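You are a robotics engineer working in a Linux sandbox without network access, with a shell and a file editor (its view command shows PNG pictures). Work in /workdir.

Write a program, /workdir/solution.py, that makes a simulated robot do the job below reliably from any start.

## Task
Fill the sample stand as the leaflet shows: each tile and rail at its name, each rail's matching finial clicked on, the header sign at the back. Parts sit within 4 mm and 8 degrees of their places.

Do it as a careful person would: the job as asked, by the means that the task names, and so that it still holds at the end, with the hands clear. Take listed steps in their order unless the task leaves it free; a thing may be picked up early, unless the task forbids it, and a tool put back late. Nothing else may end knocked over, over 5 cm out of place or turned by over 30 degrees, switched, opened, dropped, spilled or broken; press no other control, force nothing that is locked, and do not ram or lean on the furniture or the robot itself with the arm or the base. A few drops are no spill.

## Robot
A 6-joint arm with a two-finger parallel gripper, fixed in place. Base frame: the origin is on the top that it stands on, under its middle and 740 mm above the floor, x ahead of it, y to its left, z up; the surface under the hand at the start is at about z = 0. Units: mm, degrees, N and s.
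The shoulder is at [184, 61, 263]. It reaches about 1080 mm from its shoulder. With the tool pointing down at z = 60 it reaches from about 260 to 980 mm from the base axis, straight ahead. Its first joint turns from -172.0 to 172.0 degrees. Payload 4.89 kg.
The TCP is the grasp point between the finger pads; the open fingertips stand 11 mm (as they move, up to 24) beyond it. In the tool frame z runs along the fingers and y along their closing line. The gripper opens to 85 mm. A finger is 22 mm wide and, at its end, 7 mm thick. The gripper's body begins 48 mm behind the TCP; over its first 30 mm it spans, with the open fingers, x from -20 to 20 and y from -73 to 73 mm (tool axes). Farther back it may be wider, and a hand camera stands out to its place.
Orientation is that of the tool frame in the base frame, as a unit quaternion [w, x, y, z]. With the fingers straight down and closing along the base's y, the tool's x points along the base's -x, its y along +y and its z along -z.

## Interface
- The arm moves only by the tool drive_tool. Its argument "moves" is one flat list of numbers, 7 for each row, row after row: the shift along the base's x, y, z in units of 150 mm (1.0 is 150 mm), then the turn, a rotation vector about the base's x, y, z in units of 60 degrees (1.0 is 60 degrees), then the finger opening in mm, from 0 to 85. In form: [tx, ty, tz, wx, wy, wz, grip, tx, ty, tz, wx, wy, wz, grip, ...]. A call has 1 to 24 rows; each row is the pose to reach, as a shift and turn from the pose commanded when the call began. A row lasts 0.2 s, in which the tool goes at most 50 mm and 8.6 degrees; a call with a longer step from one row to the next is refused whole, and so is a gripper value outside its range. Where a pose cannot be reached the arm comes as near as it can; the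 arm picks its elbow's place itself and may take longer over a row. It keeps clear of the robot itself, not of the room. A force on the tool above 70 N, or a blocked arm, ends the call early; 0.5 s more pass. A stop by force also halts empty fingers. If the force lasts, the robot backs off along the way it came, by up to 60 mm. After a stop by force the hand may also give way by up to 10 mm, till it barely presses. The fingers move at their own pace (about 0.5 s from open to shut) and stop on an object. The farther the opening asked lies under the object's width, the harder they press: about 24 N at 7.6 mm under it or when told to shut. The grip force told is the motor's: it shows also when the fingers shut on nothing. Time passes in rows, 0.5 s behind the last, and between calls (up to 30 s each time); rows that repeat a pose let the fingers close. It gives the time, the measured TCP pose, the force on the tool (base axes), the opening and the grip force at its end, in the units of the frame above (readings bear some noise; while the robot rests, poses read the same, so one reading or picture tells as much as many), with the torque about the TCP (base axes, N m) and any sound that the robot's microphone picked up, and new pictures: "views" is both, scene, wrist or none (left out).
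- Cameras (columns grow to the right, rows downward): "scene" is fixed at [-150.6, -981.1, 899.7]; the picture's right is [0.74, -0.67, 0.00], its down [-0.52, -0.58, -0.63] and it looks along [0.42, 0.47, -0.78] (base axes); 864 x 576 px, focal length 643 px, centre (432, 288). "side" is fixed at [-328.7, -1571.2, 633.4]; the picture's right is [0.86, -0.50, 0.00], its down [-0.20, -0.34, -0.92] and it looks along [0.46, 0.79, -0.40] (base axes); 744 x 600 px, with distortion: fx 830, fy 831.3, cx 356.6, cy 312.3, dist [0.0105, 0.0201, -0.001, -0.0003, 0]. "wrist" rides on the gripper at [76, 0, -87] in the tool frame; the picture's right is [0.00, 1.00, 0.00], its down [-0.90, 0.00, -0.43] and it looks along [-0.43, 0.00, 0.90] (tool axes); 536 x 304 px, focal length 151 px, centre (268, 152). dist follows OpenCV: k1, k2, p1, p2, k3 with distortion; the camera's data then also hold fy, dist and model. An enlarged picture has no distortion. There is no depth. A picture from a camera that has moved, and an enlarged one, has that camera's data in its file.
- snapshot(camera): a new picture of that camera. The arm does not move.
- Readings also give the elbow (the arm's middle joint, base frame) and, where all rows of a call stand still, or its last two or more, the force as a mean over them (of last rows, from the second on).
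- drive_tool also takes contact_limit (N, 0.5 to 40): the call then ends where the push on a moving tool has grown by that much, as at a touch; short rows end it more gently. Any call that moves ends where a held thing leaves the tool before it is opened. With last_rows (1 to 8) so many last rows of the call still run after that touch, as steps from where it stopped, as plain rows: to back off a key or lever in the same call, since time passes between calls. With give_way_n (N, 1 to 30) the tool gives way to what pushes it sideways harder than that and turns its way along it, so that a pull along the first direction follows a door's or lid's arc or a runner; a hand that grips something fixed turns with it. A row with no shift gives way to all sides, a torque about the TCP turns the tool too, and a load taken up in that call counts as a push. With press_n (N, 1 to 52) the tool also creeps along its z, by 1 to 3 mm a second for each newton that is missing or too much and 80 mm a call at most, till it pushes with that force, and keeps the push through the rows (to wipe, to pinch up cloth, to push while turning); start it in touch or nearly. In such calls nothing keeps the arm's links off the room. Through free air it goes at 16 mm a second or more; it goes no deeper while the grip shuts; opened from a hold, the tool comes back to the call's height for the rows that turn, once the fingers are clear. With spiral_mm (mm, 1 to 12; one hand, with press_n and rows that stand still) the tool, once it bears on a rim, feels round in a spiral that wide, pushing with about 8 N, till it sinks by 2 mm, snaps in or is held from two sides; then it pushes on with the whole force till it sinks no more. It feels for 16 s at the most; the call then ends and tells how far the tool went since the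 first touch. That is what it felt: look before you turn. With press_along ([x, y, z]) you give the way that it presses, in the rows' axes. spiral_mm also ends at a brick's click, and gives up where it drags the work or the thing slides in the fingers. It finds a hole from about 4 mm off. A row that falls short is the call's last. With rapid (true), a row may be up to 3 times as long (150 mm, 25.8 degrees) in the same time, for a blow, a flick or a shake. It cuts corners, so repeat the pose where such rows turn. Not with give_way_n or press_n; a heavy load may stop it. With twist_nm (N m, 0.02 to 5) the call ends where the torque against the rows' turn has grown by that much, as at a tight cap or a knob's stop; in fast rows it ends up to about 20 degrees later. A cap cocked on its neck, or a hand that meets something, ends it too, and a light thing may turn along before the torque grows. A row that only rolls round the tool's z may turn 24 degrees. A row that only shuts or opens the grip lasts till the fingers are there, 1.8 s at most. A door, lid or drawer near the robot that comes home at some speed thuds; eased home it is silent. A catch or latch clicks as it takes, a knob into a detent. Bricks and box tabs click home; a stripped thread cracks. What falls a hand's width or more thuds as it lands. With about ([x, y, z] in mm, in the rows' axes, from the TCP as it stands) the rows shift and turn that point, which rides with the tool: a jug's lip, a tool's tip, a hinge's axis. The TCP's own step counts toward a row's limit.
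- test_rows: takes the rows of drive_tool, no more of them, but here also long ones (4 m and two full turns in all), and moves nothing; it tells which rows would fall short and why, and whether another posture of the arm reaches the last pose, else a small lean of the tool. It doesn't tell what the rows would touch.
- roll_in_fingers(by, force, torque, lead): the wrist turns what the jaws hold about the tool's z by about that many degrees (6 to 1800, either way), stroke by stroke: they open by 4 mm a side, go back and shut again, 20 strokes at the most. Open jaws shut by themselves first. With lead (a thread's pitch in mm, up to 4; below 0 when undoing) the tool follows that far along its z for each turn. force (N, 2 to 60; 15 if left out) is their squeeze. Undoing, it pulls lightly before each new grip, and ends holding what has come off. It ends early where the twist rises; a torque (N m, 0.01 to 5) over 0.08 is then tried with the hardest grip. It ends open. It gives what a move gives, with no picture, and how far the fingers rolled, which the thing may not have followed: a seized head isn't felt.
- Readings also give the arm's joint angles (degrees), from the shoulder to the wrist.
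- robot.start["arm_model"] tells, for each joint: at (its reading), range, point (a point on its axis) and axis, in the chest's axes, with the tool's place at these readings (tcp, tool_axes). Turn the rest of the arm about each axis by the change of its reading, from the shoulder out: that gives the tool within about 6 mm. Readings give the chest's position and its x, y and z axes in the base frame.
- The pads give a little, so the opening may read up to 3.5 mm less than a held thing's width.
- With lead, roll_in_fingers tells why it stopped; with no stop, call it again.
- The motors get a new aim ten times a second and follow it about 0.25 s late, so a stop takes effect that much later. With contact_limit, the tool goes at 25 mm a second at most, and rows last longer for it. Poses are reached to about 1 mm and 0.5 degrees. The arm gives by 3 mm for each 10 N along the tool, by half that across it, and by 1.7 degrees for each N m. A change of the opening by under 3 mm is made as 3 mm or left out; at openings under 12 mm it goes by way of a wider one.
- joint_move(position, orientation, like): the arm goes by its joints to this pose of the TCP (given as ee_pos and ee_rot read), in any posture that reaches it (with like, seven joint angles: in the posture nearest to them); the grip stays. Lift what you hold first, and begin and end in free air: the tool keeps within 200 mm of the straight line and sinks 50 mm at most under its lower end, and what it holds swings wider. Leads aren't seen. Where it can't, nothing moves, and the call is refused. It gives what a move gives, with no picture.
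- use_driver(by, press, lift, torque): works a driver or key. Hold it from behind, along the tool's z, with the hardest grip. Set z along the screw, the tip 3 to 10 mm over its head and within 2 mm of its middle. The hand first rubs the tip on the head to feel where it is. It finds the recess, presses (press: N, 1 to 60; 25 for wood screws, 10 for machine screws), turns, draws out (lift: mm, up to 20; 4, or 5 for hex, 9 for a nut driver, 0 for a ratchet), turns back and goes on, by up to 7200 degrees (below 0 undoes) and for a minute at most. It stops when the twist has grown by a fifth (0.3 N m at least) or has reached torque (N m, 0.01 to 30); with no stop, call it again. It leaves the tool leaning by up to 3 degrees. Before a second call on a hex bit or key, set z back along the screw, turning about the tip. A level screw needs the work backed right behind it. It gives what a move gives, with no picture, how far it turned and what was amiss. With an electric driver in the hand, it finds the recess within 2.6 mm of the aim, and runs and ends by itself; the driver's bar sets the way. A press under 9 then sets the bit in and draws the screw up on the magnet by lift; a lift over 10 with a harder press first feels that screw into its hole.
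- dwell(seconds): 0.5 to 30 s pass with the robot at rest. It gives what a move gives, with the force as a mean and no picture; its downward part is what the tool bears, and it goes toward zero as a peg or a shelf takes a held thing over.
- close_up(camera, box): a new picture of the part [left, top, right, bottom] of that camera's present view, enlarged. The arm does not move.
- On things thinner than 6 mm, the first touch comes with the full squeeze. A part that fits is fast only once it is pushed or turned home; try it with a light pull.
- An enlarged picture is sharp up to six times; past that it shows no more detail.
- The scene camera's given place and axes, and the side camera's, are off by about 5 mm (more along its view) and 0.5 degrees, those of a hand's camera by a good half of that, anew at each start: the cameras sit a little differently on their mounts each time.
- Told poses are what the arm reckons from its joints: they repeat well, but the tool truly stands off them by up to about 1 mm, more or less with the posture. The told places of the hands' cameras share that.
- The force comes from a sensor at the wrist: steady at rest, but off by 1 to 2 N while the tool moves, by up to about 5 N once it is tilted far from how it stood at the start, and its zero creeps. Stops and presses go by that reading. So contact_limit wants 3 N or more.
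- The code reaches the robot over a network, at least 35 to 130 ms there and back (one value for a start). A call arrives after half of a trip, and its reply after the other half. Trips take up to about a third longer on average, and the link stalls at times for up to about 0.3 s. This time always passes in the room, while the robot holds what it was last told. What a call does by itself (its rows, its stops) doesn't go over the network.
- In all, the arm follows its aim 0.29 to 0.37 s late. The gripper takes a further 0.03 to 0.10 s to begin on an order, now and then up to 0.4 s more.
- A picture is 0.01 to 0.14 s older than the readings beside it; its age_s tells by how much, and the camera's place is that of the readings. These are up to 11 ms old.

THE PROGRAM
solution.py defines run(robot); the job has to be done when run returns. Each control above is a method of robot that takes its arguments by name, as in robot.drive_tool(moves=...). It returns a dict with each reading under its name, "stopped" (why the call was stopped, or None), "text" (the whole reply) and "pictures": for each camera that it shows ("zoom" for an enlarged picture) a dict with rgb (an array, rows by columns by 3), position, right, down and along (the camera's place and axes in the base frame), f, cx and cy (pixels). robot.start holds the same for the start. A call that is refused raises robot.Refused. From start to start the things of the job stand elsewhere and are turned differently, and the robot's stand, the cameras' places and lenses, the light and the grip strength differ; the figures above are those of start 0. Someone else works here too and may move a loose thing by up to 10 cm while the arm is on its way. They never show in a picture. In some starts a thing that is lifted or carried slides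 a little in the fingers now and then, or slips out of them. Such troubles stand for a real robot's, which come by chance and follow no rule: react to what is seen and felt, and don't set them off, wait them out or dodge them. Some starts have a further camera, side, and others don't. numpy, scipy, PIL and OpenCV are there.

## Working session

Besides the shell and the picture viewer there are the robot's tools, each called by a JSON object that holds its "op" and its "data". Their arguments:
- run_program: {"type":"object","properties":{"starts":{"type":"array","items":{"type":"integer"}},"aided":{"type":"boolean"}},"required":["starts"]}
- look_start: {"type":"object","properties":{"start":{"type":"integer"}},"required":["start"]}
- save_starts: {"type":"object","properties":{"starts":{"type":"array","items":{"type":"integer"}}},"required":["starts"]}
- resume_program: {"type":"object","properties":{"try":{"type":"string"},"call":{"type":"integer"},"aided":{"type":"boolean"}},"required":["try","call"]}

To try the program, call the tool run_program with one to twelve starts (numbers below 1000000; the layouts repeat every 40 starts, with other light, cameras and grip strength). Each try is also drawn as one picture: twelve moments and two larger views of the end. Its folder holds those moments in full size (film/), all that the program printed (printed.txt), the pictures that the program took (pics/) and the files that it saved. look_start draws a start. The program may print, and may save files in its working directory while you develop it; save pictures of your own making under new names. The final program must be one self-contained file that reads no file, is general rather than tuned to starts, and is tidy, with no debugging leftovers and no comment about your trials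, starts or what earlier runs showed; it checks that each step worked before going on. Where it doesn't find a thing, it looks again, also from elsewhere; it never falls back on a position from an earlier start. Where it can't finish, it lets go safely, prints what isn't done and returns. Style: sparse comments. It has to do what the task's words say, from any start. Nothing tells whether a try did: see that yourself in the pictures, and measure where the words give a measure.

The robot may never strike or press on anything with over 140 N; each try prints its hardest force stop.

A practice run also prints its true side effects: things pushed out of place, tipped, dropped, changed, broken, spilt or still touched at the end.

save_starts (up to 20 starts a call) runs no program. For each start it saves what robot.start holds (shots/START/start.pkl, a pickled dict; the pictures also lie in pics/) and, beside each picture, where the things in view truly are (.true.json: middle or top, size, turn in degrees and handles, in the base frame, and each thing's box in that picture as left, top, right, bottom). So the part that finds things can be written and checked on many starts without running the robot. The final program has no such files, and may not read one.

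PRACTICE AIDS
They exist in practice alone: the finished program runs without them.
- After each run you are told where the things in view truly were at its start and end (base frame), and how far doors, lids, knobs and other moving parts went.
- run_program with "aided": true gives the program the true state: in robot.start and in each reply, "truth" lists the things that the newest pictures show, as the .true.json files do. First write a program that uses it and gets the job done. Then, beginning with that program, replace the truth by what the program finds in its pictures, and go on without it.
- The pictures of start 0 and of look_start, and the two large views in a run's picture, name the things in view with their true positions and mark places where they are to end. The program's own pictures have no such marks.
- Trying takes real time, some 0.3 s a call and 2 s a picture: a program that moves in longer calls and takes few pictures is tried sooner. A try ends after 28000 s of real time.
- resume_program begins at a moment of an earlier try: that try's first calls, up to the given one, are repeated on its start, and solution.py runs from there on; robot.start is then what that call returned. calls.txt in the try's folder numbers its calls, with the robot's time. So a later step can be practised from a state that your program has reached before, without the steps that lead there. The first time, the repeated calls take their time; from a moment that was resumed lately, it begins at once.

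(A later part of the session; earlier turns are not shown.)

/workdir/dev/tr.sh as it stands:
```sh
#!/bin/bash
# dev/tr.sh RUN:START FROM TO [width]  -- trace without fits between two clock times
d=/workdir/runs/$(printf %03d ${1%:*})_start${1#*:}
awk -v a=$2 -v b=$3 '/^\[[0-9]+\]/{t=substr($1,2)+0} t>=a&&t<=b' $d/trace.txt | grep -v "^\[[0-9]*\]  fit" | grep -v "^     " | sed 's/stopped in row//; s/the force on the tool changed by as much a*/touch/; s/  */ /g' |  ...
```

{"op": "run_program", "data": {"starts": [98,95,88,101,102,105,106,110,111,112], "aided": true}}

```text
start 98: the program ran to its end; ended at 1433 s after 720 calls; force stops 0; side effects: none; picture: runs/031_start98/film.png
truly, at the start (base frame, mm): sample stand middle [523.0, -219.0, 45.0], turned -178.0 degrees; blue enamel tile middle [772.0, -218.0, 47.0], turned 179.0 degrees; red enamel tile middle [867.0, -279.0, 47.0], turned 179.0 degrees; cream enamel tile middle [773.0, -158.0, 47.0], turned 179.0 degrees; green enamel tile middle [869.0, -159.0, 47.0], turned 179.0 degrees; black enamel tile middle [771.0, -278.0, 47.0], turned 179.0 degrees; yellow enamel tile middle [868.0, -219.0, 47.0], turned 179.0 degrees; header sign middle [819.0, -333.0, 49.0], turned 179.0 degrees; brass rail sample middle [236.0, -272.0, 56.0], turned -179.0 degrees; copper rail sample middle [181.0, -274.0, 56.0], turned -179.0 degrees; nickel rail sample middle [291.0, -271.0, 56.0], turned -179.0 degrees; brass finial middle [44.0, -281.0, 16.0], turned -28.0 degrees; copper finial middle [319.0, -145.0, 25.0], turned 139.0 degrees; nickel finial middle [347.0, -69.0, 16.0], turned -83.0 degrees; stand leaflet middle [224.0, -449.0, 133.0], turned -179.0 degrees; rail board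 middle [235.0, -222.0, 15.0], turned -179.0 degrees
truly, at the end (base frame, mm): sample stand middle [523.0, -219.0, 45.0], turned -178.0 degrees; blue enamel tile middle [646.0, -163.0, 46.0], turned -178.0 degrees; red enamel tile middle [576.0, -166.0, 46.0], turned -178.0 degrees; cream enamel tile middle [506.0, -169.0, 46.0], turned -178.0 degrees; green enamel tile middle [648.0, -219.0, 70.0], turned -178.0 degrees; black enamel tile middle [578.0, -221.0, 70.0], turned -179.0 degrees; yellow enamel tile middle [508.0, -223.0, 70.0], turned -178.0 degrees; header sign middle [580.0, -276.0, 112.0], turned -178.0 degrees; brass rail sample middle [406.0, -168.0, 55.0], turned -177.0 degrees; copper rail sample middle [408.0, -222.0, 55.0], turned 139.0 degrees; nickel rail sample middle [409.0, -276.0, 55.0], turned -178.0 degrees; brass finial middle [406.0, -168.0, 106.0], turned -40.0 degrees; copper finial middle [408.0, -222.0, 106.0], turned 127.0 degrees; nickel finial middle [409.0, -276.0, 106.0], turned -102.0 degrees; tile board middle [820.0, -233.0, 14.0], turned 179.0 degrees; rail board middle [235.0, -222.0, 15.0], turned -179.0 degrees
truly, parts that move: blue mailer front wall turns from 90 (shut) to 0 (open) degrees: 0 at the start, 0 to 0 on the way, 0 at the end
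header sign: it slipped out of the fingers (forced)
header sign: it slipped out of the fingers (forced)
red tile: it slipped out of the fingers (forced)
copper rail: it slipped out of the fingers (forced)
The stand is filled.
[1433] END real 1942 cpu 376

start 95: the program ran to its end; ended at 1545 s after 807 calls; force stops 0; side effects: none; picture: runs/031_start95/film.png
truly, at the start (base frame, mm): sample stand middle [518.0, -306.0, 45.0], turned 178.0 degrees; blue enamel tile middle [777.0, -305.0, 47.0], turned 180.0 degrees; red enamel tile middle [873.0, -365.0, 47.0], turned 180.0 degrees; cream enamel tile middle [777.0, -245.0, 47.0], turned 180.0 degrees; green enamel tile middle [873.0, -245.0, 47.0], turned 180.0 degrees; black enamel tile middle [777.0, -365.0, 47.0], turned 180.0 degrees; yellow enamel tile middle [873.0, -305.0, 47.0], turned 180.0 degrees; header sign middle [825.0, -420.0, 49.0], turned 180.0 degrees; brass rail sample middle [216.0, -382.0, 56.0], turned -175.0 degrees; copper rail sample middle [161.0, -386.0, 56.0], turned -175.0 degrees; nickel rail sample middle [270.0, -377.0, 56.0], turned -175.0 degrees; brass finial middle [153.0, -291.0, 25.0], turned 5.0 degrees; copper finial middle [327.0, -151.0, 16.0], turned -109.0 degrees; nickel finial middle [259.0, -173.0, 16.0], turned -69.0 degrees; stand leaflet middle [245.0, -567.0, 133.0], turned -179.0 degrees; rail board middle [212.0, -332.0, 15.0], turned -175.0 degrees
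truly, at the end (base frame, mm): sample stand middle [518.0, -306.0, 45.0], turned 178.0 degrees; blue enamel tile middle [645.0, -259.0, 46.0], turned 178.0 degrees; red enamel tile middle [575.0, -257.0, 46.0], turned 178.0 degrees; cream enamel tile middle [505.0, -255.0, 46.0], turned -2.0 degrees; green enamel tile middle [643.0, -315.0, 70.0], turned 178.0 degrees; black enamel tile middle [573.0, -312.0, 70.0], turned 178.0 degrees; yellow enamel tile middle [504.0, -310.0, 70.0], turned 178.0 degrees; header sign middle [572.0, -368.0, 112.0], turned -2.0 degrees; brass rail sample middle [405.0, -249.0, 55.0], turned 179.0 degrees; copper rail sample middle [403.0, -302.0, 55.0], turned 179.0 degrees; nickel rail sample middle [401.0, -356.0, 55.0], turned 179.0 degrees; brass finial middle [405.0, -249.0, 106.0], turned 54.0 degrees; copper finial middle [403.0, -302.0, 106.0], turned -110.0 degrees; nickel finial middle [401.0, -356.0, 106.0], turned -53.0 degrees; tile board middle [825.0, -320.0, 14.0], turned -180.0 degrees; rail board middle [212.0, -332.0, 15.0], turned -175.0 degrees
header sign: it slipped out of the fingers (forced)
header sign: the fingers did not get hold of it
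header sign: it slipped out of the fingers (forced)
cream tile: it slipped out of the fingers (forced)
brass rail: it slipped out of the fingers (forced)
The stand is filled.
[1545] END real 2080 cpu 414

start 88: the program ran to its end; ended at 1350 s after 750 calls; force stops 0; side effects: none; picture: runs/031_start88/film.png
truly, at the start (base frame, mm): sample stand middle [521.0, -312.0, 45.0], turned 178.0 degrees; blue enamel tile middle [772.0, -332.0, 47.0], turned 179.0 degrees; red enamel tile middle [867.0, -394.0, 47.0], turned 179.0 degrees; cream enamel tile middle [774.0, -272.0, 47.0], turned 179.0 degrees; green enamel tile middle [870.0, -274.0, 47.0], turned 179.0 degrees; black enamel tile middle [771.0, -392.0, 47.0], turned 179.0 degrees; yellow enamel tile middle [868.0, -334.0, 47.0], turned 179.0 degrees; header sign middle [818.0, -448.0, 49.0], turned 179.0 degrees; brass rail sample middle [230.0, -370.0, 56.0], turned -180.0 degrees; copper rail sample middle [175.0, -370.0, 56.0], turned -180.0 degrees; nickel rail sample middle [285.0, -370.0, 56.0], turned -180.0 degrees; brass finial middle [60.0, -310.0, 16.0], turned -67.0 degrees; copper finial middle [301.0, -228.0, 25.0], turned 149.0 degrees; nickel finial middle [230.0, -275.0, 25.0], turned 0.0 degrees; stand leaflet middle [287.0, -549.0, 133.0], turned -177.0 degrees; rail board middle [230.0, -320.0, 15.0], turned 180.0 degrees
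truly, at the end (base frame, mm): sample stand middle [521.0, -312.0, 45.0], turned 178.0 degrees; blue enamel tile middle [647.0, -265.0, 46.0], turned 178.0 degrees; red enamel tile middle [577.0, -262.0, 46.0], turned 179.0 degrees; cream enamel tile middle [507.0, -261.0, 46.0], turned 179.0 degrees; green enamel tile middle [646.0, -320.0, 70.0], turned 178.0 degrees; black enamel tile middle [576.0, -318.0, 70.0], turned 179.0 degrees; yellow enamel tile middle [506.0, -316.0, 70.0], turned 179.0 degrees; header sign middle [575.0, -375.0, 112.0], turned 178.0 degrees; brass rail sample middle [407.0, -255.0, 55.0], turned 178.0 degrees; copper rail sample middle [406.0, -309.0, 55.0], turned 178.0 degrees; nickel rail sample middle [405.0, -363.0, 55.0], turned 178.0 degrees; brass finial middle [407.0, -255.0, 106.0], turned -103.0 degrees; copper finial middle [406.0, -309.0, 106.0], turned 162.0 degrees; nickel finial middle [405.0, -363.0, 106.0], turned 27.0 degrees; tile board middle [820.0, -348.0, 14.0], turned 179.0 degrees; rail board middle [230.0, -320.0, 15.0], turned 180.0 degrees
header sign: it slipped out of the fingers
header sign: it slipped out of the fingers (forced)
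header sign: it slipped out of the fingers (forced)
header sign: it is not where it was
header sign: it is not where it was
header sign: it is not where it was
header sign: it is not where it was
header sign: it is not where it was
header sign: it is not where it was
header sign: it is not where it was
header sign: it is not where it was
yellow tile: it slipped out of the fingers (forced)
brass rail: it slipped out of the fingers (forced)
header sign: it is not where it was
The stand is filled.
[1350] END real 1700 cpu 301

start 101: the program ran to its end; ended at 974 s after 539 calls; force stops 0; side effects: none; picture: runs/031_start101/film.png
truly, at the start (base frame, mm): sample stand middle [319.0, -473.0, 45.0], turned -93.0 degrees; blue enamel tile middle [305.0, -223.0, 47.0], turned -90.0 degrees; red enamel tile middle [365.0, -127.0, 47.0], turned -90.0 degrees; cream enamel tile middle [245.0, -223.0, 47.0], turned -90.0 degrees; green enamel tile middle [245.0, -127.0, 47.0], turned -90.0 degrees; black enamel tile middle [365.0, -223.0, 47.0], turned -90.0 degrees; yellow enamel tile middle [305.0, -127.0, 47.0], turned -90.0 degrees; header sign middle [420.0, -175.0, 49.0], turned -90.0 degrees; brass rail sample middle [376.0, -767.0, 56.0], turned -92.0 degrees; copper rail sample middle [375.0, -822.0, 56.0], turned -92.0 degrees; nickel rail sample middle [378.0, -712.0, 56.0], turned -92.0 degrees; brass finial middle [280.0, -819.0, 25.0], turned 88.0 degrees; copper finial middle [174.0, -720.0, 16.0], turned -55.0 degrees; nickel finial middle [117.0, -691.0, 16.0], turned -70.0 degrees
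truly, at the end (base frame, mm): sample stand middle [319.0, -473.0, 45.0], turned -93.0 degrees; blue enamel tile middle [275.0, -345.0, 46.0], turned -93.0 degrees; red enamel tile middle [271.0, -416.0, 46.0], turned -93.0 degrees; cream enamel tile middle [267.0, -485.0, 46.0], turned -93.0 degrees; green enamel tile middle [330.0, -348.0, 70.0], turned -93.0 degrees; black enamel tile middle [326.0, -418.0, 70.0], turned -92.0 degrees; yellow enamel tile middle [322.0, -488.0, 70.0], turned -93.0 degrees; header sign middle [382.0, -421.0, 112.0], turned 87.0 degrees; brass rail sample middle [259.0, -584.0, 55.0], turned -97.0 degrees; copper rail sample middle [313.0, -587.0, 55.0], turned -92.0 degrees; nickel rail sample middle [367.0, -590.0, 55.0], turned -94.0 degrees; brass finial middle [259.0, -584.0, 106.0], turned 91.0 degrees; copper finial middle [313.0, -587.0, 106.0], turned -41.0 degrees; nickel finial middle [367.0, -590.0, 106.0], turned -59.0 degrees; tile board middle [320.0, -175.0, 14.0], turned -90.0 degrees; rail board middle [326.0, -766.0, 15.0], turned -92.0 degrees
header sign: it slipped out of the fingers (forced)
header sign: it slipped out of the fingers (forced)
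red tile: it slipped out of the fingers (forced)
brass rail: it slipped out of the fingers (forced)
The stand is filled.
[974] END real 1381 cpu 247

start 102: the program ran to its end; ended at 3272 s after 1560 calls; force stops 2, the hardest at 70 N; side effects: none; picture: runs/031_start102/film.png
truly, at the start (base frame, mm): sample stand middle [320.0, -482.0, 45.0], turned -91.0 degrees; blue enamel tile middle [309.0, -227.0, 47.0], turned -89.0 degrees; red enamel tile middle [367.0, -130.0, 47.0], turned -89.0 degrees; cream enamel tile middle [249.0, -228.0, 47.0], turned -89.0 degrees; green enamel tile middle [247.0, -132.0, 47.0], turned -89.0 degrees; black enamel tile middle [369.0, -226.0, 47.0], turned -89.0 degrees; yellow enamel tile middle [307.0, -131.0, 47.0], turned -89.0 degrees; header sign middle [423.0, -177.0, 49.0], turned -89.0 degrees; brass rail sample middle [370.0, -770.0, 56.0], turned -90.0 degrees; copper rail sample middle [370.0, -825.0, 56.0], turned -90.0 degrees; nickel rail sample middle [370.0, -715.0, 56.0], turned -90.0 degrees; brass finial middle [285.0, -939.0, 16.0], turned 152.0 degrees; copper finial middle [131.0, -663.0, 16.0], turned 139.0 degrees; nickel finial middle [275.0, -770.0, 25.0], turned 90.0 degrees; tile board middle [323.0, -178.0, 14.0], turned -89.0 degrees
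truly, at the end (base frame, mm): sample stand middle [330.0, -483.0, 45.0], turned -93.0 degrees; blue enamel tile middle [286.0, -355.0, 46.0], turned -93.0 degrees; red enamel tile middle [282.0, -424.0, 46.0], turned -93.0 degrees; cream enamel tile middle [277.0, -494.0, 46.0], turned -93.0 degrees; green enamel tile middle [341.0, -358.0, 70.0], turned -93.0 degrees; black enamel tile middle [337.0, -428.0, 70.0], turned -93.0 degrees; yellow enamel tile middle [332.0, -498.0, 70.0], turned -93.0 degrees; header sign middle [77.0, -483.0, 3.0], turned -179.0 degrees; brass rail sample middle [268.0, -594.0, 55.0], turned -94.0 degrees; copper rail sample middle [322.0, -597.0, 55.0], turned -94.0 degrees; nickel rail sample middle [376.0, -600.0, 55.0], turned 56.0 degrees; brass finial middle [268.0, -594.0, 106.0], turned 149.0 degrees; copper finial middle [322.0, -597.0, 106.0], turned 161.0 degrees; nickel finial middle [376.0, -600.0, 106.0], turned 92.0 degrees; tile board middle [323.0, -178.0, 14.0], turned -89.0 degrees; rail board middle [320.0, -770.0, 15.0], turned -90.0 degrees
header sign: it slipped out of the fingers (forced)
header sign: the fingers did not get hold of it
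header sign: it is not where it was
green tile: it slipped out of the fingers (forced)
nickel rail: it slipped out of the fingers (forced)
Not in place: header sign
[3272] END real 3335 cpu 1029

start 105: the program ran to its end; ended at 1468 s after 734 calls; force stops 0; side effects: none; picture: runs/031_start105/film.png
truly, at the start (base frame, mm): sample stand middle [528.0, -311.0, 45.0], turned -180.0 degrees; blue enamel tile middle [777.0, -305.0, 47.0], turned 180.0 degrees; red enamel tile middle [873.0, -365.0, 47.0], turned 180.0 degrees; cream enamel tile middle [777.0, -245.0, 47.0], turned 180.0 degrees; green enamel tile middle [873.0, -245.0, 47.0], turned 180.0 degrees; black enamel tile middle [777.0, -365.0, 47.0], turned 180.0 degrees; yellow enamel tile middle [873.0, -305.0, 47.0], turned 180.0 degrees; header sign middle [825.0, -420.0, 49.0], turned 180.0 degrees; brass rail sample middle [230.0, -370.0, 56.0], turned 180.0 degrees; copper rail sample middle [175.0, -370.0, 56.0], turned 180.0 degrees; nickel rail sample middle [285.0, -370.0, 56.0], turned 180.0 degrees; brass finial middle [143.0, -292.0, 25.0], turned 162.0 degrees; copper finial middle [314.0, -146.0, 13.0], turned -175.0 degrees; nickel finial middle [340.0, -101.0, 16.0], turned -157.0 degrees
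truly, at the end (base frame, mm): sample stand middle [528.0, -311.0, 45.0], turned -180.0 degrees; blue enamel tile middle [653.0, -259.0, 46.0], turned -179.0 degrees; red enamel tile middle [583.0, -259.0, 46.0], turned -180.0 degrees; cream enamel tile middle [512.0, -259.0, 46.0], turned -180.0 degrees; green enamel tile middle [653.0, -314.0, 70.0], turned -180.0 degrees; black enamel tile middle [583.0, -315.0, 70.0], turned -180.0 degrees; yellow enamel tile middle [513.0, -314.0, 70.0], turned -180.0 degrees; header sign middle [584.0, -370.0, 112.0], turned 0.0 degrees; brass rail sample middle [412.0, -257.0, 55.0], turned -180.0 degrees; copper rail sample middle [413.0, -311.0, 55.0], turned -178.0 degrees; nickel rail sample middle [413.0, -365.0, 55.0], turned -179.0 degrees; brass finial middle [412.0, -257.0, 106.0], turned -153.0 degrees; copper finial middle [413.0, -311.0, 106.0], turned -170.0 degrees; nickel finial middle [413.0, -365.0, 106.0], turned -171.0 degrees; tile board middle [825.0, -320.0, 14.0], turned 180.0 degrees; rail board middle [230.0, -320.0, 15.0], turned -180.0 degrees
header sign: it slipped out of the fingers (forced)
header sign: it slipped out of the fingers (forced)
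yellow tile: it slipped out of the fingers (forced)
copper rail: it slipped out of the fingers (forced)
The stand is filled.
[1468] END real 1988 cpu 392

start 106: the program ran to its end; ended at 1831 s after 921 calls; force stops 1, the hardest at 70 N; side effects: none; picture: runs/031_start106/film.png
truly, at the start (base frame, mm): sample stand middle [516.0, -323.0, 45.0], turned -175.0 degrees; blue enamel tile middle [777.0, -305.0, 47.0], turned 180.0 degrees; red enamel tile middle [873.0, -365.0, 47.0], turned 180.0 degrees; cream enamel tile middle [777.0, -245.0, 47.0], turned 180.0 degrees; green enamel tile middle [873.0, -245.0, 47.0], turned 180.0 degrees; black enamel tile middle [777.0, -365.0, 47.0], turned 180.0 degrees; yellow enamel tile middle [873.0, -305.0, 47.0], turned 180.0 degrees; header sign middle [825.0, -420.0, 49.0], turned 180.0 degrees; brass rail sample middle [230.0, -370.0, 56.0], turned 180.0 degrees; copper rail sample middle [175.0, -370.0, 56.0], turned 180.0 degrees; nickel rail sample middle [285.0, -370.0, 56.0], turned 180.0 degrees; brass finial middle [63.0, -400.0, 16.0], turned -102.0 degrees; copper finial middle [281.0, -173.0, 13.0], turned -112.0 degrees; nickel finial middle [254.0, -161.0, 16.0], turned 124.0 degrees; stand leaflet middle [247.0, -553.0, 133.0], turned 177.0 degrees; rail board middle [230.0, -320.0, 15.0], turned 180.0 degrees
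truly, at the end (base frame, mm): sample stand middle [516.0, -323.0, 45.0], turned -175.0 degrees; blue enamel tile middle [636.0, -263.0, 46.0], turned -176.0 degrees; red enamel tile middle [567.0, -268.0, 46.0], turned -176.0 degrees; cream enamel tile middle [497.0, -273.0, 46.0], turned -175.0 degrees; green enamel tile middle [641.0, -317.0, 70.0], turned -176.0 degrees; black enamel tile middle [571.0, -323.0, 70.0], turned -176.0 degrees; yellow enamel tile middle [501.0, -328.0, 70.0], turned -176.0 degrees; header sign middle [576.0, -378.0, 112.0], turned -175.0 degrees; brass rail sample middle [397.0, -278.0, 55.0], turned -170.0 degrees; copper rail sample middle [401.0, -332.0, 55.0], turned -151.0 degrees; nickel rail sample middle [406.0, -386.0, 55.0], turned -176.0 degrees; brass finial middle [397.0, -278.0, 106.0], turned -107.0 degrees; copper finial middle [401.0, -332.0, 106.0], turned -77.0 degrees; nickel finial middle [406.0, -386.0, 106.0], turned 97.0 degrees; tile board middle [825.0, -320.0, 14.0], turned -180.0 degrees; rail board middle [230.0, -320.0, 15.0], turned 180.0 degrees
header sign: it slipped out of the fingers (forced)
header sign: the fingers did not get hold of it
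header sign: it slipped out of the fingers (forced)
red tile: it slipped out of the fingers (forced)
copper rail: it slipped out of the fingers (forced)
copper finial: it slipped out of the fingers
The stand is filled.
[1831] END real 2284 cpu 491

start 110: the program ran to its end; ended at 1872 s after 901 calls; force stops 0; side effects: none; picture: runs/031_start110/film.png
truly, at the start (base frame, mm): sample stand middle [517.0, -307.0, 45.0], turned -179.0 degrees; blue enamel tile middle [777.0, -305.0, 47.0], turned 180.0 degrees; red enamel tile middle [873.0, -365.0, 47.0], turned 180.0 degrees; cream enamel tile middle [777.0, -245.0, 47.0], turned 180.0 degrees; green enamel tile middle [873.0, -245.0, 47.0], turned 180.0 degrees; black enamel tile middle [777.0, -365.0, 47.0], turned 180.0 degrees; yellow enamel tile middle [873.0, -305.0, 47.0], turned 180.0 degrees; header sign middle [825.0, -420.0, 49.0], turned 180.0 degrees; brass rail sample middle [230.0, -370.0, 56.0], turned -180.0 degrees; copper rail sample middle [175.0, -370.0, 56.0], turned -180.0 degrees; nickel rail sample middle [285.0, -370.0, 56.0], turned -180.0 degrees; brass finial middle [90.0, -391.0, 16.0], turned -51.0 degrees; copper finial middle [371.0, -173.0, 16.0], turned 12.0 degrees; nickel finial middle [243.0, -146.0, 16.0], turned -69.0 degrees; rail board middle [230.0, -320.0, 15.0], turned 180.0 degrees; stand leaflet middle [237.0, -562.0, 133.0], turned 177.0 degrees
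truly, at the end (base frame, mm): sample stand middle [517.0, -307.0, 45.0], turned -179.0 degrees; blue enamel tile middle [640.0, -253.0, 46.0], turned -179.0 degrees; red enamel tile middle [570.0, -255.0, 46.0], turned -179.0 degrees; cream enamel tile middle [501.0, -257.0, 46.0], turned -179.0 degrees; green enamel tile middle [642.0, -308.0, 70.0], turned -179.0 degrees; black enamel tile middle [572.0, -310.0, 70.0], turned -179.0 degrees; yellow enamel tile middle [502.0, -311.0, 70.0], turned -179.0 degrees; header sign middle [574.0, -366.0, 112.0], turned 1.0 degrees; brass rail sample middle [400.0, -256.0, 55.0], turned 104.0 degrees; copper rail sample middle [402.0, -310.0, 55.0], turned -168.0 degrees; nickel rail sample middle [403.0, -364.0, 55.0], turned -176.0 degrees; brass finial middle [400.0, -256.0, 106.0], turned -1.0 degrees; copper finial middle [402.0, -310.0, 106.0], turned 6.0 degrees; nickel finial middle [403.0, -364.0, 106.0], turned -81.0 degrees; tile board middle [825.0, -320.0, 14.0], turned -180.0 degrees; rail board middle [230.0, -320.0, 15.0], turned -180.0 degrees
header sign: it slipped out of the fingers (forced)
header sign: it slipped out of the fingers (forced)
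green tile: it slipped out of the fingers (forced)
brass rail: it slipped out of the fingers (forced)
The stand is filled.
[1872] END real 2267 cpu 465

start 111: the program ran to its end; ended at 3266 s after 1254 calls; force stops 0; side effects: none; picture: runs/031_start111/film.png
truly, at the start (base frame, mm): sample stand middle [520.0, -300.0, 45.0], turned -180.0 degrees; blue enamel tile middle [777.0, -305.0, 47.0], turned 180.0 degrees; red enamel tile middle [873.0, -365.0, 47.0], turned 180.0 degrees; cream enamel tile middle [777.0, -245.0, 47.0], turned 180.0 degrees; green enamel tile middle [873.0, -245.0, 47.0], turned 180.0 degrees; black enamel tile middle [777.0, -365.0, 47.0], turned 180.0 degrees; yellow enamel tile middle [873.0, -305.0, 47.0], turned 180.0 degrees; header sign middle [825.0, -420.0, 49.0], turned 180.0 degrees; brass rail sample middle [230.0, -370.0, 56.0], turned -180.0 degrees; copper rail sample middle [175.0, -370.0, 56.0], turned -180.0 degrees; nickel rail sample middle [285.0, -370.0, 56.0], turned -180.0 degrees; brass finial middle [59.0, -343.0, 16.0], turned 36.0 degrees; copper finial middle [318.0, -251.0, 25.0], turned 121.0 degrees; nickel finial middle [239.0, -243.0, 25.0], turned -129.0 degrees
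truly, at the end (base frame, mm): sample stand middle [520.0, -300.0, 45.0], turned 180.0 degrees; blue enamel tile middle [645.0, -250.0, 46.0], turned 180.0 degrees; red enamel tile middle [576.0, -249.0, 46.0], turned 180.0 degrees; cream enamel tile middle [505.0, -249.0, 46.0], turned 180.0 degrees; green enamel tile middle [645.0, -304.0, 70.0], turned -180.0 degrees; black enamel tile middle [575.0, -304.0, 70.0], turned 180.0 degrees; yellow enamel tile middle [505.0, -304.0, 70.0], turned -180.0 degrees; header sign middle [723.0, -317.0, 20.0], turned 86.0 degrees; brass rail sample middle [405.0, -245.0, 55.0], turned -180.0 degrees; copper rail sample middle [405.0, -299.0, 55.0], turned 33.0 degrees; nickel rail sample middle [405.0, -353.0, 55.0], turned -180.0 degrees; brass finial middle [405.0, -245.0, 106.0], turned 156.0 degrees; copper finial middle [405.0, -299.0, 106.0], turned 106.0 degrees; nickel finial middle [405.0, -353.0, 106.0], turned -104.0 degrees; tile board middle [841.0, -305.0, 14.0], turned 176.0 degrees; rail board middle [230.0, -320.0, 15.0], turned 180.0 degrees
header sign: it slipped out of the fingers (forced)
header sign: it slipped out of the fingers (forced)
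red tile: it slipped out of the fingers (forced)
copper rail: it slipped out of the fingers (forced)
Not in place: header sign
[3266] END real 4013 cpu 1601

start 112: the program ran to its end; ended at 2918 s after 1375 calls; force stops 0; side effects: none; picture: runs/031_start112/film.png
truly, at the start (base frame, mm): sample stand middle [520.0, -313.0, 45.0], turned -179.0 degrees; blue enamel tile middle [774.0, -318.0, 47.0], turned 180.0 degrees; red enamel tile middle [870.0, -378.0, 47.0], turned 180.0 degrees; cream enamel tile middle [774.0, -258.0, 47.0], turned 180.0 degrees; green enamel tile middle [870.0, -258.0, 47.0], turned 180.0 degrees; black enamel tile middle [774.0, -378.0, 47.0], turned 180.0 degrees; yellow enamel tile middle [870.0, -318.0, 47.0], turned 180.0 degrees; header sign middle [822.0, -433.0, 49.0], turned 180.0 degrees; brass rail sample middle [230.0, -370.0, 56.0], turned -180.0 degrees; copper rail sample middle [175.0, -370.0, 56.0], turned -180.0 degrees; nickel rail sample middle [285.0, -370.0, 56.0], turned -180.0 degrees; brass finial middle [148.0, -292.0, 25.0], turned -57.0 degrees; copper finial middle [297.0, -251.0, 25.0], turned 71.0 degrees; nickel finial middle [311.0, -84.0, 16.0], turned 25.0 degrees
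truly, at the end (base frame, mm): sample stand middle [520.0, -312.0, 45.0], turned -179.0 degrees; blue enamel tile middle [644.0, -259.0, 46.0], turned -179.0 degrees; red enamel tile middle [574.0, -261.0, 46.0], turned -179.0 degrees; cream enamel tile middle [505.0, -262.0, 46.0], turned -179.0 degrees; green enamel tile middle [645.0, -315.0, 70.0], turned -179.0 degrees; black enamel tile middle [575.0, -315.0, 70.0], turned -179.0 degrees; yellow enamel tile middle [505.0, -317.0, 70.0], turned -179.0 degrees; header sign middle [577.0, -373.0, 112.0], turned -179.0 degrees; brass rail sample middle [404.0, -260.0, 55.0], turned -174.0 degrees; copper rail sample middle [405.0, -314.0, 55.0], turned -179.0 degrees; nickel rail sample middle [406.0, -368.0, 55.0], turned -177.0 degrees; brass finial middle [404.0, -260.0, 106.0], turned -12.0 degrees; copper finial middle [405.0, -314.0, 106.0], turned 89.0 degrees; nickel finial middle [406.0, -368.0, 106.0], turned 14.0 degrees; stand leaflet middle [273.0, -557.0, 133.0], turned 179.0 degrees; rail board middle [230.0, -320.0, 15.0], turned -180.0 degrees
truly, parts that move: blue mailer right front ear turns from 90 (shut) to 0 (open) degrees: -0 at the start, -0 to -0 on the way, -0 at the end
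header sign: it slipped out of the fingers (forced)
header sign: it slipped out of the fingers (forced)
header sign: there is no way to its place
header sign: it does not go in
header sign: there is no way to its place
header sign: there is no way to its place
header sign: there is no way to its place
header sign: it does not go in
blue tile: it slipped out of the fingers (forced)
copper rail: it slipped out of the fingers (forced)
The stand is filled.
[2918] END real 2927 cpu 621
```

```bash
cd /workdir; dev/tr.sh 31:102 135 900 210 | head -70
```

```text
[147] calibrated True [ 319.74 -481.69 -0.2 ] yaw -91.1 up [ 0.01 -0.01] 1.00 white [-0.07 0.17 0.15]
[164] named ['header sign [ -0. 100.] [ 2.27 -0.23 -0.22]', 'yellow tile [-48. -15.] [2.57 0.5 0.94]', 'black tile [48. 45.] [ 2.01 0.09 -0.02]', 'green tile [-48. -75.] [ 2.55 -1.12 0.57]', 'cream tile [ 48. -
[164] plan header sign to stand width (5, 19) tcp in part [-0. 0. 78.12] [ 0. 0. -1.] lean [ 0.11 -0.07 0. ] roll 44 room 25.0
[175] fetched header sign o 4.8
[183] FORCED DROP header sign [ 389.1 -380.49 159.18]
[184] HEARD thud F [-0.28 0.49 0.3 ]
header sign: it slipped out of the fingers (forced)
[192] sits header sign stand False TRUE [178.0, -383.0, 3.0] yaw -92.0 tilt 90
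[213] scan header sign 47 [ 388.5 -381.39 0. ] 110 TRUE [178.0, -383.0, 3.0] yaw -92.0 tilt 90 
[259] examine header sign 1.27 50 merit 0.64 sup 0.63 [ 180.46 -383.26 13.09] [ 0.99 -0.02 0.15] TRUE [178.0, -383.0, 3.0] yaw -92.0 tilt 90
[259] plan header sign to tile board width (75, 82) tcp in part [-18.44 11.8 37.5 ] [ 0.87 -0.5 0. ] lean [57.08 -6.41 0. ] roll -9 room 2.1
header sign: the fingers did not get hold of it
[314] scan header sign 54 [ 180.46 -383.26 0. ] 110 TRUE [213.0, -381.0, 3.0] yaw -93.0 tilt 90 
[362] examine header sign 1.42 57 merit 0.76 sup 0.66 [ 212.89 -381.37 15.71] [ 0.95 -0.07 0.29] TRUE [213.0, -381.0, 3.0] yaw -93.0 tilt 90
[362] plan header sign to tile board width (75, 85) tcp in part [-23.63 14.8 37.5 ] [ 0.87 -0.5 0. ] lean [ 59.54 -14.4 0. ] roll -15 room -1.3
header sign: it is not where it was
[415] scan header sign 61 [ 212.89 -381.37 0. ] 110 TRUE [213.0, -381.0, 3.0] yaw -93.0 tilt 90 
[460] examine header sign 1.59 64 merit 0.73 sup 0.86 [ 213.05 -381.27 2.59] [ 1. -0.07 -0. ] TRUE [213.0, -381.0, 3.0] yaw -93.0 tilt 90
[460] no plan header sign
[492] stop: 8: touch [ 213. -381. 28.7] F [0.8 0. 0.8] o 0.0
[498] DRAGGED header sign [ 166.86 -400.4 2.59] [ 166.6 -400.2 57.5]
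[524] examine header sign 2.14 67 merit 1.2 sup 0.94 [ 167.04 -399.93 2.39] [ 1. -0.07 -0.01] TRUE [167.0, -400.0, 3.0] yaw -94.0 tilt 90
[524] plan header sign to table width (75, 85) tcp in part [-12. 14.47 37.5 ] [-0. -1. -0.] lean [-0.1 0.54 0. ] roll 0 room 2.0
[550] fetched header sign o 75.1
[561] stop: 9: touch [ 79.8 -482.2 15. ] F [1.3 0.5 0.6] o 75.1
[563] laid down header sign [ 91.78 -482.13 7.26] [ 0.01 -1. -0. ]
[593] examine header sign 2.28 72 merit 1.32 sup 0.96 [ 92.3 -482.22 2.49] [ 0. -1. 0.] TRUE [92.0, -482.0, 3.0] yaw -179.0 tilt 90
[593] plan header sign to table width (75, 85) tcp in part [12. 14.47 37.5 ] [-0. -1. 0.] lean [-0.24 0.05 0. ] roll 79 room 2.3
[621] fetched header sign o 74.8
[629] stop: 9: touch [ 79.8 -482.3 15. ] F [1.2 0.1 0.7] o 74.8
[632] laid down header sign [ 67.78 -482.35 7.31] [ 0. -1. -0.]
[661] examine header sign 2.29 77 merit 1.33 sup 0.97 [ 69.18 -482.31 2.39] [-0. -1. 0.] TRUE [69.0, -482.0, 3.0] yaw -180.0 tilt 90
[661] plan header sign to table width (75, 85) tcp in part [12. 14.47 37.5 ] [-0. -1. 0.] lean [-0.24 0.12 0. ] roll 76 room 2.2
[688] stop: 13: touch [ 80.9 -481.7 10.7] F [ 1.3 -0.2 1. ] o 85.2
[691] fetched header sign o 74.8
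[700] stop: 9: touch [ 79.2 -482.4 15.7] F [ 1.1 0.2 -0.8] o 74.8
[702] laid down header sign [ 67.12 -482.33 2.85] [-0.01 -1. 0. ]
[731] examine header sign 2.26 82 merit 1.33 sup 0.93 [ 67.47 -482.54 2.31] [-0.01 -1. 0. ] TRUE [67.0, -482.0, 3.0] yaw 180.0 tilt 90
[731] plan header sign to table width (75, 85) tcp in part [12. 14.47 37.5 ] [-0. -1. 0.] lean [-0.24 0.09 0. ] roll 77 room 2.1
[757] stop: 13: touch [ 78. -482.4 11. ] F [ 1. -0.3 0.8] o 85.2
[760] fetched header sign o 74.8
[768] stop: 9: touch [ 79.2 -482.1 15.1] F [1.4 0.2 0.4] o 74.8
[770] laid down header sign [ 67.22 -482.12 2.81] [-0. -1. 0.]
[800] examine header sign 2.28 87 merit 1.33 sup 0.96 [ 68.6 -482.31 2.5 ] [-0. -1. 0.] TRUE [69.0, -482.0, 3.0] yaw -180.0 tilt 90
[800] plan header sign to table width (75, 85) tcp in part [12. 14.47 37.5 ] [-0. -1. 0.] lean [-0.23 -0.02 0. ] roll 76 room 2.3
[826] stop: 13: touch [ 79.8 -482.2 10.9] F [1.4 0.2 0.1] o 85.2
[828] fetched header sign o 75.1
[837] stop: 9: touch [ 79.3 -482.4 15. ] F [1.5 0.4 0.8] o 75.1
[839] laid down header sign [ 67.35 -482.38 2.76] [-0. -1. -0.]
[869] examine header sign 2.27 92 merit 1.34 sup 0.93 [ 68.39 -482.42 2.54] [-0. -1. 0.01] TRUE [68.0, -482.0, 3.0] yaw -180.0 tilt 90
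[869] plan header sign to table width (75, 85) tcp in part [12. 14.47 37.5 ] [-0. -1. 0.] lean [-0.34 0.08 0. ] roll 76 room 2.2
[896] stop: 13: touch [ 79.1 -481.6 11.3] F [1.4 0.1 0.8] o 85.2
[898] fetched header sign o 75.1
```

```bash
cd /workdir; dev/tr.sh 31:106 135 520 210 | head -40; echo; dev/tr.sh 31:95 135 520 210 | head -30
```

```text
[140] fetched header sign o 4.8
[147] FORCED DROP header sign [ 763.18 -408.66 159.98]
[148] HEARD thud F [ 0.53 -0.09 0.22]
header sign: it slipped out of the fingers (forced)
[156] sits header sign tile board False TRUE [772.0, -471.0, 16.0] yaw 180.0 tilt 113
[180] scan header sign 29 [ 763.18 -408.66 0. ] 110 TRUE [772.0, -471.0, 16.0] yaw 180.0 tilt 113 
[224] examine header sign 2.2 32 merit 1.25 sup 0.95 [ 772.78 -469.24 15.11] [-0. -0.91 -0.41] TRUE [772.0, -471.0, 16.0] yaw 180.0 tilt 113
[224] no plan header sign
[257] stop: 7: touch [ 772.5 -469.7 45.3] F [ 0.6 -1.3 1.1] o 0.0
[264] DRAGGED header sign [ 772.78 -519.24 15.11] [ 772.4 -519.5 54.9]
[291] examine header sign 2.11 35 merit 1.22 sup 0.89 [ 772.76 -499.83 1.03] [ 0. -1. -0.] TRUE [772.0, -501.0, 3.0] yaw -180.0 tilt 90
[291] plan header sign to table width (75, 85) tcp in part [12. 14.47 37.5 ] [ 0. -1. 0.] lean [ 0.06 -0.18 0. ] roll -43 room -0.6
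[328] stop: 13: touch [ 784.1 -499.9 12. ] F [ 0.3 -0.4 1.3] o 85.2
header sign: the fingers did not get hold of it
[365] sits header sign tile board False TRUE [775.0, -523.0, 3.0] yaw 179.0 tilt 90
[390] scan header sign 43 [ 772.76 -499.83 0. ] 110 TRUE [775.0, -523.0, 3.0] yaw 179.0 tilt 90 
[436] examine header sign 2.23 46 merit 1.32 sup 0.91 [ 775.46 -521.35 0.93] [-0.01 -1. -0.01] TRUE [775.0, -523.0, 3.0] yaw 179.0 tilt 90
[436] plan header sign to table width (75, 85) tcp in part [-12. 14.47 37.5 ] [ 0. -1. -0.] lean [ 0.44 0.07 -0. ] roll -45 room 0.6
[475] fetched header sign o 75.2
[488] stop: 9: touch [556.3 -82.2 14.8] F [ 0.2 -0.1 -1.6] o 75.2
[491] laid down header sign [562.34 -71.84 6.98] [ 0.86 -0.5 0. ]
[514] examine header sign 2.35 51 merit 1.38 sup 0.97 [562.4 -71.41 1.89] [ 0.87 -0.5 -0. ] TRUE [563.0, -73.0, 3.0] yaw -120.0 tilt 90
[514] plan header sign to table width (75, 85) tcp in part [12. 14.47 37.5 ] [ 0. -1. 0.] lean [ 0.16 0.04 -0. ] roll -82 room 1.8

[140] fetched header sign o 5.2
[146] FORCED DROP header sign [ 761.54 -407.36 159.08]
[148] HEARD thud F [ 0.13 0.5 -0.43]
header sign: it slipped out of the fingers (forced)
[156] sits header sign tile board False TRUE [771.0, -471.0, 16.0] yaw 180.0 tilt 113
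[180] scan header sign 29 [ 761.64 -407.36 0. ] 110 TRUE [771.0, -471.0, 16.0] yaw 180.0 tilt 113 
[224] examine header sign 1.97 32 merit 1.09 sup 0.88 [ 770.56 -471.37 16.09] [-0. -0.92 -0.4 ] TRUE [771.0, -471.0, 16.0] yaw 180.0 tilt 113
[224] no plan header sign
[256] stop: 7: touch [ 770.8 -471.8 46.7] F [ 0.6 -0.6 1.5] o 0.0
[263] DRAGGED header sign [ 770.56 -521.37 16.09] [ 771.2 -521.3 56.5]
[290] examine header sign 2.23 35 merit 1.31 sup 0.92 [ 770.77 -498.01 2.23] [-0. -1. 0.] TRUE [771.0, -498.0, 3.0] yaw 180.0 tilt 90
[290] plan header sign to table width (75, 82) tcp in part [-12. 12.97 37.5 ] [ 0. -1. -0.] lean [-0.08 0.08 0. ] roll -44 room -1.9
[325] stop: 12: touch [ 758.4 -498.4 17.7] F [0. 0. 0.3] o 82.2
header sign: the fingers did not get hold of it
[362] sits header sign tile board False TRUE [772.0, -527.0, 3.0] yaw 180.0 tilt 90
[387] scan header sign 43 [ 770.77 -498.01 0. ] 110 TRUE [772.0, -527.0, 3.0] yaw 180.0 tilt 90 
[432] examine header sign 2.19 46 merit 1.3 sup 0.88 [ 772.24 -527.44 2.48] [-0.01 -1. -0. ] TRUE [772.0, -527.0, 3.0] yaw 180.0 tilt 90
[432] plan header sign to table width (75, 85) tcp in part [-12. 14.47 37.5 ] [ 0. -1. -0.] lean [ 0.26 0.3 -0. ] roll -45 room 2.3
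[462] fetched header sign o 75.2
[476] stop: 9: touch [558.2 -66.5 15. ] F [0. 0.4 1.8] o 74.9
[479] laid down header sign [564.21 -56.1 7.15] [ 0.87 -0.5 0. ]
[501] examine header sign 2.28 51 merit 1.31 sup 0.97 [563.59 -57.06 2.93] [ 0.87 -0.5 0.01] TRUE [564.0, -57.0, 3.0] yaw -120.0 tilt 90
[501] plan header sign to tile board width (75, 85) tcp in part [-21.74 16.86 37.5 ] [ 0.5 -0.87 -0. ] lean [ 25.75 -15.11 0. ] roll 79 room 1.6
```

```bash
cd /workdir; for s in 102 106; do echo == $s; grep -n "stop:" runs/031_start$s/trace.txt | grep -v "changed by as much" | cut -c1-200; done; grep -c . runs/031_start106/calls.txt; ls runs/031_start106; grep -n "3[23][0-9]\.[0-9] s" runs/031_start106/calls.txt | head -20
```

```text
== 102
662:[2190]   stop: stopped in row 1: the force on the tool passed its limit at  [  89.8 -483.    14.9] F [ 2.96  2.97 10.89] o 75.1
756:[2530]   stop: stopped in row 2: the force on the tool passed its limit at  [  89.4 -483.    15.1] F [3.25 2.92 9.82] o 75.1
== 106
125:[543]   stop: stopped in row 1: the force on the tool passed its limit at  [569.  -61.8  14.1] F [-1.2   0.66  7.91] o 74.8
198:[826]   stop: stopped in row 2: it sank and bears again, or is held from t [ 825.9 -420.6  110.6] F [ 0.71 -1.3   4.84] o 74.8
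214:[874]   stop: stopped in row 2: it sank and bears again, or is held from t [ 824.  -421.   193.1] F [-0.32 -0.33  5.22] o 4.8
490:[1649]   stop: stopped in row 8: the held thing left the tool; the commande [ 287.6 -201.3  146.7] F [-1.5  0.9 -0.8] o 0.0
921
calls.txt
film
film.png
log.pkl
pics
printed.txt
solution.py
trace.txt
131:131 323.7 s drive_tool
132:132 323.7 s close_up
133:133 327.7 s drive_tool
134:134 328.8 s drive_tool
135:135 331.0 s drive_tool
136:136 333.8 s drive_tool
137:137 335.1 s drive_tool
138:138 335.5 s test_rows
139:139 335.8 s test_rows
641:641 1324.7 s test_rows
642:642 1324.9 s test_rows
643:643 1328.6 s drive_tool
644:644 1332.1 s drive_tool
645:645 1332.2 s close_up
646:646 1332.7 s test_rows
647:647 1332.8 s test_rows
648:648 1337.8 s drive_tool
649:649 1337.8 s close_up
650:650 1338.4 s test_rows
651:651 1338.5 s test_rows
```

```bash
cd /workdir; sed -n '120,130p' runs/031_start106/trace.txt | grep -v " fit choose" | cut -c1-200; sed -n '658,668p' runs/031_start102/trace.txt | grep -v " fit choose"| cut -c1-200; dev/tr.sh 31:106 540 900 200 | head -40
```

```text
[514] examine header sign 2.35 51 merit 1.38 sup 0.97 [562.4  -71.41   1.89] [ 0.87 -0.5  -0.  ] TRUE [563.0, -73.0, 3.0] yaw -120.0 tilt 90
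[514] plan header sign to table width (75, 85) tcp in part [12.   14.47 37.5 ] [ 0. -1.  0.] lean [ 0.16  0.04 -0.  ] roll -82 room 1.8
[538]  fit fetch header sign v[52] 0.94 d[-0.34  0.41  0.22] [-0.03  0.02 -0.03]
[543]   stop: stopped in row 1: the force on the tool passed its limit at  [569.  -61.8  14.1] F [-1.2   0.66  7.91] o 74.8
[543] fetched header sign o 74.8
[551]   stop: stopped in row 9: the force on the tool changed by as much a [556.6 -82.7  14.5] F [0.1 0.  0.2] o 74.8
[554] laid down header sign [550.61 -93.08   2.72] [ 0.87 -0.5  -0.  ]
[2165] examine header sign 2.28 219 merit 1.32 sup 0.96 [  78.69 -483.33    2.26] [-0. -1.  0.] TRUE [79.0, -483.0, 3.0] yaw -180.0 tilt 90
[2165] plan header sign to table width (75, 85) tcp in part [12.   14.47 37.5 ] [-0. -1.  0.] lean [-0.28  0.12  0.  ] roll 78 room 2.0
[2186]  fit fetch header sign v[220] 0.96 d[-1.05 -0.21 -0.31] [-0.   -0.04  0.35]
[2190]   stop: stopped in row 1: the force on the tool passed its limit at  [  89.8 -483.    14.9] F [ 2.96  2.97 10.89] o 75.1
[2190] fetched header sign o 75.1
[2198]   stop: stopped in row 9: the force on the tool changed by as much a [  89.6 -483.    14.8] F [2.7 0.4 0.3] o 75.1
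[2200] laid down header sign [  77.63 -482.98    1.97] [-0. -1. -0.]
[543] stop: 1: the force on the tool passed its limit at [569. -61.8 14.1] F [-1.2 0.66 7.91] o 74.8
[543] fetched header sign o 74.8
[551] stop: 9: touch [556.6 -82.7 14.5] F [0.1 0. 0.2] o 74.8
[554] laid down header sign [550.61 -93.08 2.72] [ 0.87 -0.5 -0. ]
[582] examine header sign 2.32 56 merit 1.34 sup 0.98 [550.76 -92.48 1.92] [ 0.87 -0.5 0. ] TRUE [551.0, -94.0, 3.0] yaw -120.0 tilt 90
[582] plan header sign to table width (75, 85) tcp in part [12. 14.47 37.5 ] [ 0. -1. 0.] lean [ 0.05 -0.08 0. ] roll -85 room 1.9
[618] fetched header sign o 74.8
[627] stop: 9: touch [556.1 -82.6 14.1] F [-0.1 0. -0.1] o 74.8
[629] laid down header sign [550.06 -92.96 6.31] [ 0.86 -0.5 -0. ]
[657] examine header sign 2.33 61 merit 1.35 sup 0.98 [550.08 -92.88 2.24] [ 0.87 -0.5 0. ] TRUE [550.0, -94.0, 3.0] yaw -120.0 tilt 90
[657] plan header sign to tile board width (75, 85) tcp in part [21.74 16.86 37.5 ] [-0.5 -0.87 0. ] lean [-25.99 14.84 0. ] roll -68 room 1.0
[692] fetched header sign o 74.8
[707] FORCED DROP header sign [ 825.27 -419.39 142.39]
header sign: it slipped out of the fingers (forced)
[715] sits header sign tile board False TRUE [824.0, -425.0, 49.0] yaw -90.0 tilt 90
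[738] scan header sign 66 [ 825.27 -419.39 0. ] 110 TRUE [824.0, -425.0, 49.0] yaw -90.0 tilt 90 
[781] examine header sign 1.7 69 merit 0.86 sup 0.83 [ 824.89 -423.9 47.61] [-1. -0. 0.] TRUE [824.0, -425.0, 49.0] yaw -90.0 tilt 90
[781] plan header sign to tile board width (75, 85) tcp in part [-15.87 2.24 37.5 ] [ 0.87 -0.5 0. ] lean [-28.63 0.05 0. ] roll 56 room 8.4
[806] fetched header sign o 74.8
[817] sight header sign True over seat [-42.61 -0.64 0.21] yaw 0.1 up [ 0.06 -0.13] 1.00 lean [-30.09 0.04 0. ] roll -124
[820] stop: 9: touch [ 825.3 -419.6 126.8] F [ 1.7 -1.8 1.1] o 74.8
[821] stop: 3: touch [ 825.7 -419.5 126.8] F [ 1.4 -2. 1.9] o 74.8
[826] stop: 2: it sank and bears again, or is held from t [ 825.9 -420.6 110.6] F [ 0.71 -1.3 4.84] o 74.8
[826] FEEL [ 825.9 -420.6 110.6] [ 0.71 -1.3 4.84] the tool went since the first touch: [0.2, -1.1, -15.9] | stops so far
[826] sunk to 0.5
[839] sits header sign tile board True [-0.02 -0.38 0.08] yaw 0.3 up [0.03 0. ] 1.00 TRUE [825.0, -420.0, 101.0] yaw 90.0 tilt 90
[839] plan header sign to tile board width (5, 19) tcp in part [-93.12 0. 37.5 ] [1. 0. 0.] lean [ 0.18 0.11 -0. ] roll -38 room 25.0
[850] fetched header sign o 4.8
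[862] sight header sign True over seat [-42.95 0.59 -0.4 ] yaw -0.1 up [0.03 0.68] 1.00 lean [-0.05 0.06 0. ] roll 142
[865] stop: 10: touch [ 825.8 -418. 209. ] F [-0.2 -0.9 0.3] o 4.8
[866] stop: 3: touch [ 825.8 -417.9 209. ] F [ 0. -1.1 0.7] o 4.8
[874] stop: 2: it sank and bears again, or is held from t [ 824. -421. 193.1] F [-0.32 -0.33 5.22] o 4.8
[874] FEEL [ 824. -421. 193.1] [-0.32 -0.33 5.22] the tool went since the first touch: [-1.9, -2.9, -16.0] | stops so fa
[874] sunk to -0.3
[884] sits header sign tile board True [-0.57 0.46 1.49] yaw -0.3 up [ 0.87 -0.01] 1.00 TRUE [824.0, -420.0, 101.0] yaw 90.0 tilt 90
[884] plan header sign to stand width (5, 19) tcp in part [-9.99 0. 73.99] [ 0.71 -0. -0.71] lean [ 0.22 -45.77 0. ] roll -38 room 10.8
[895] fetched header sign o 4.8
```

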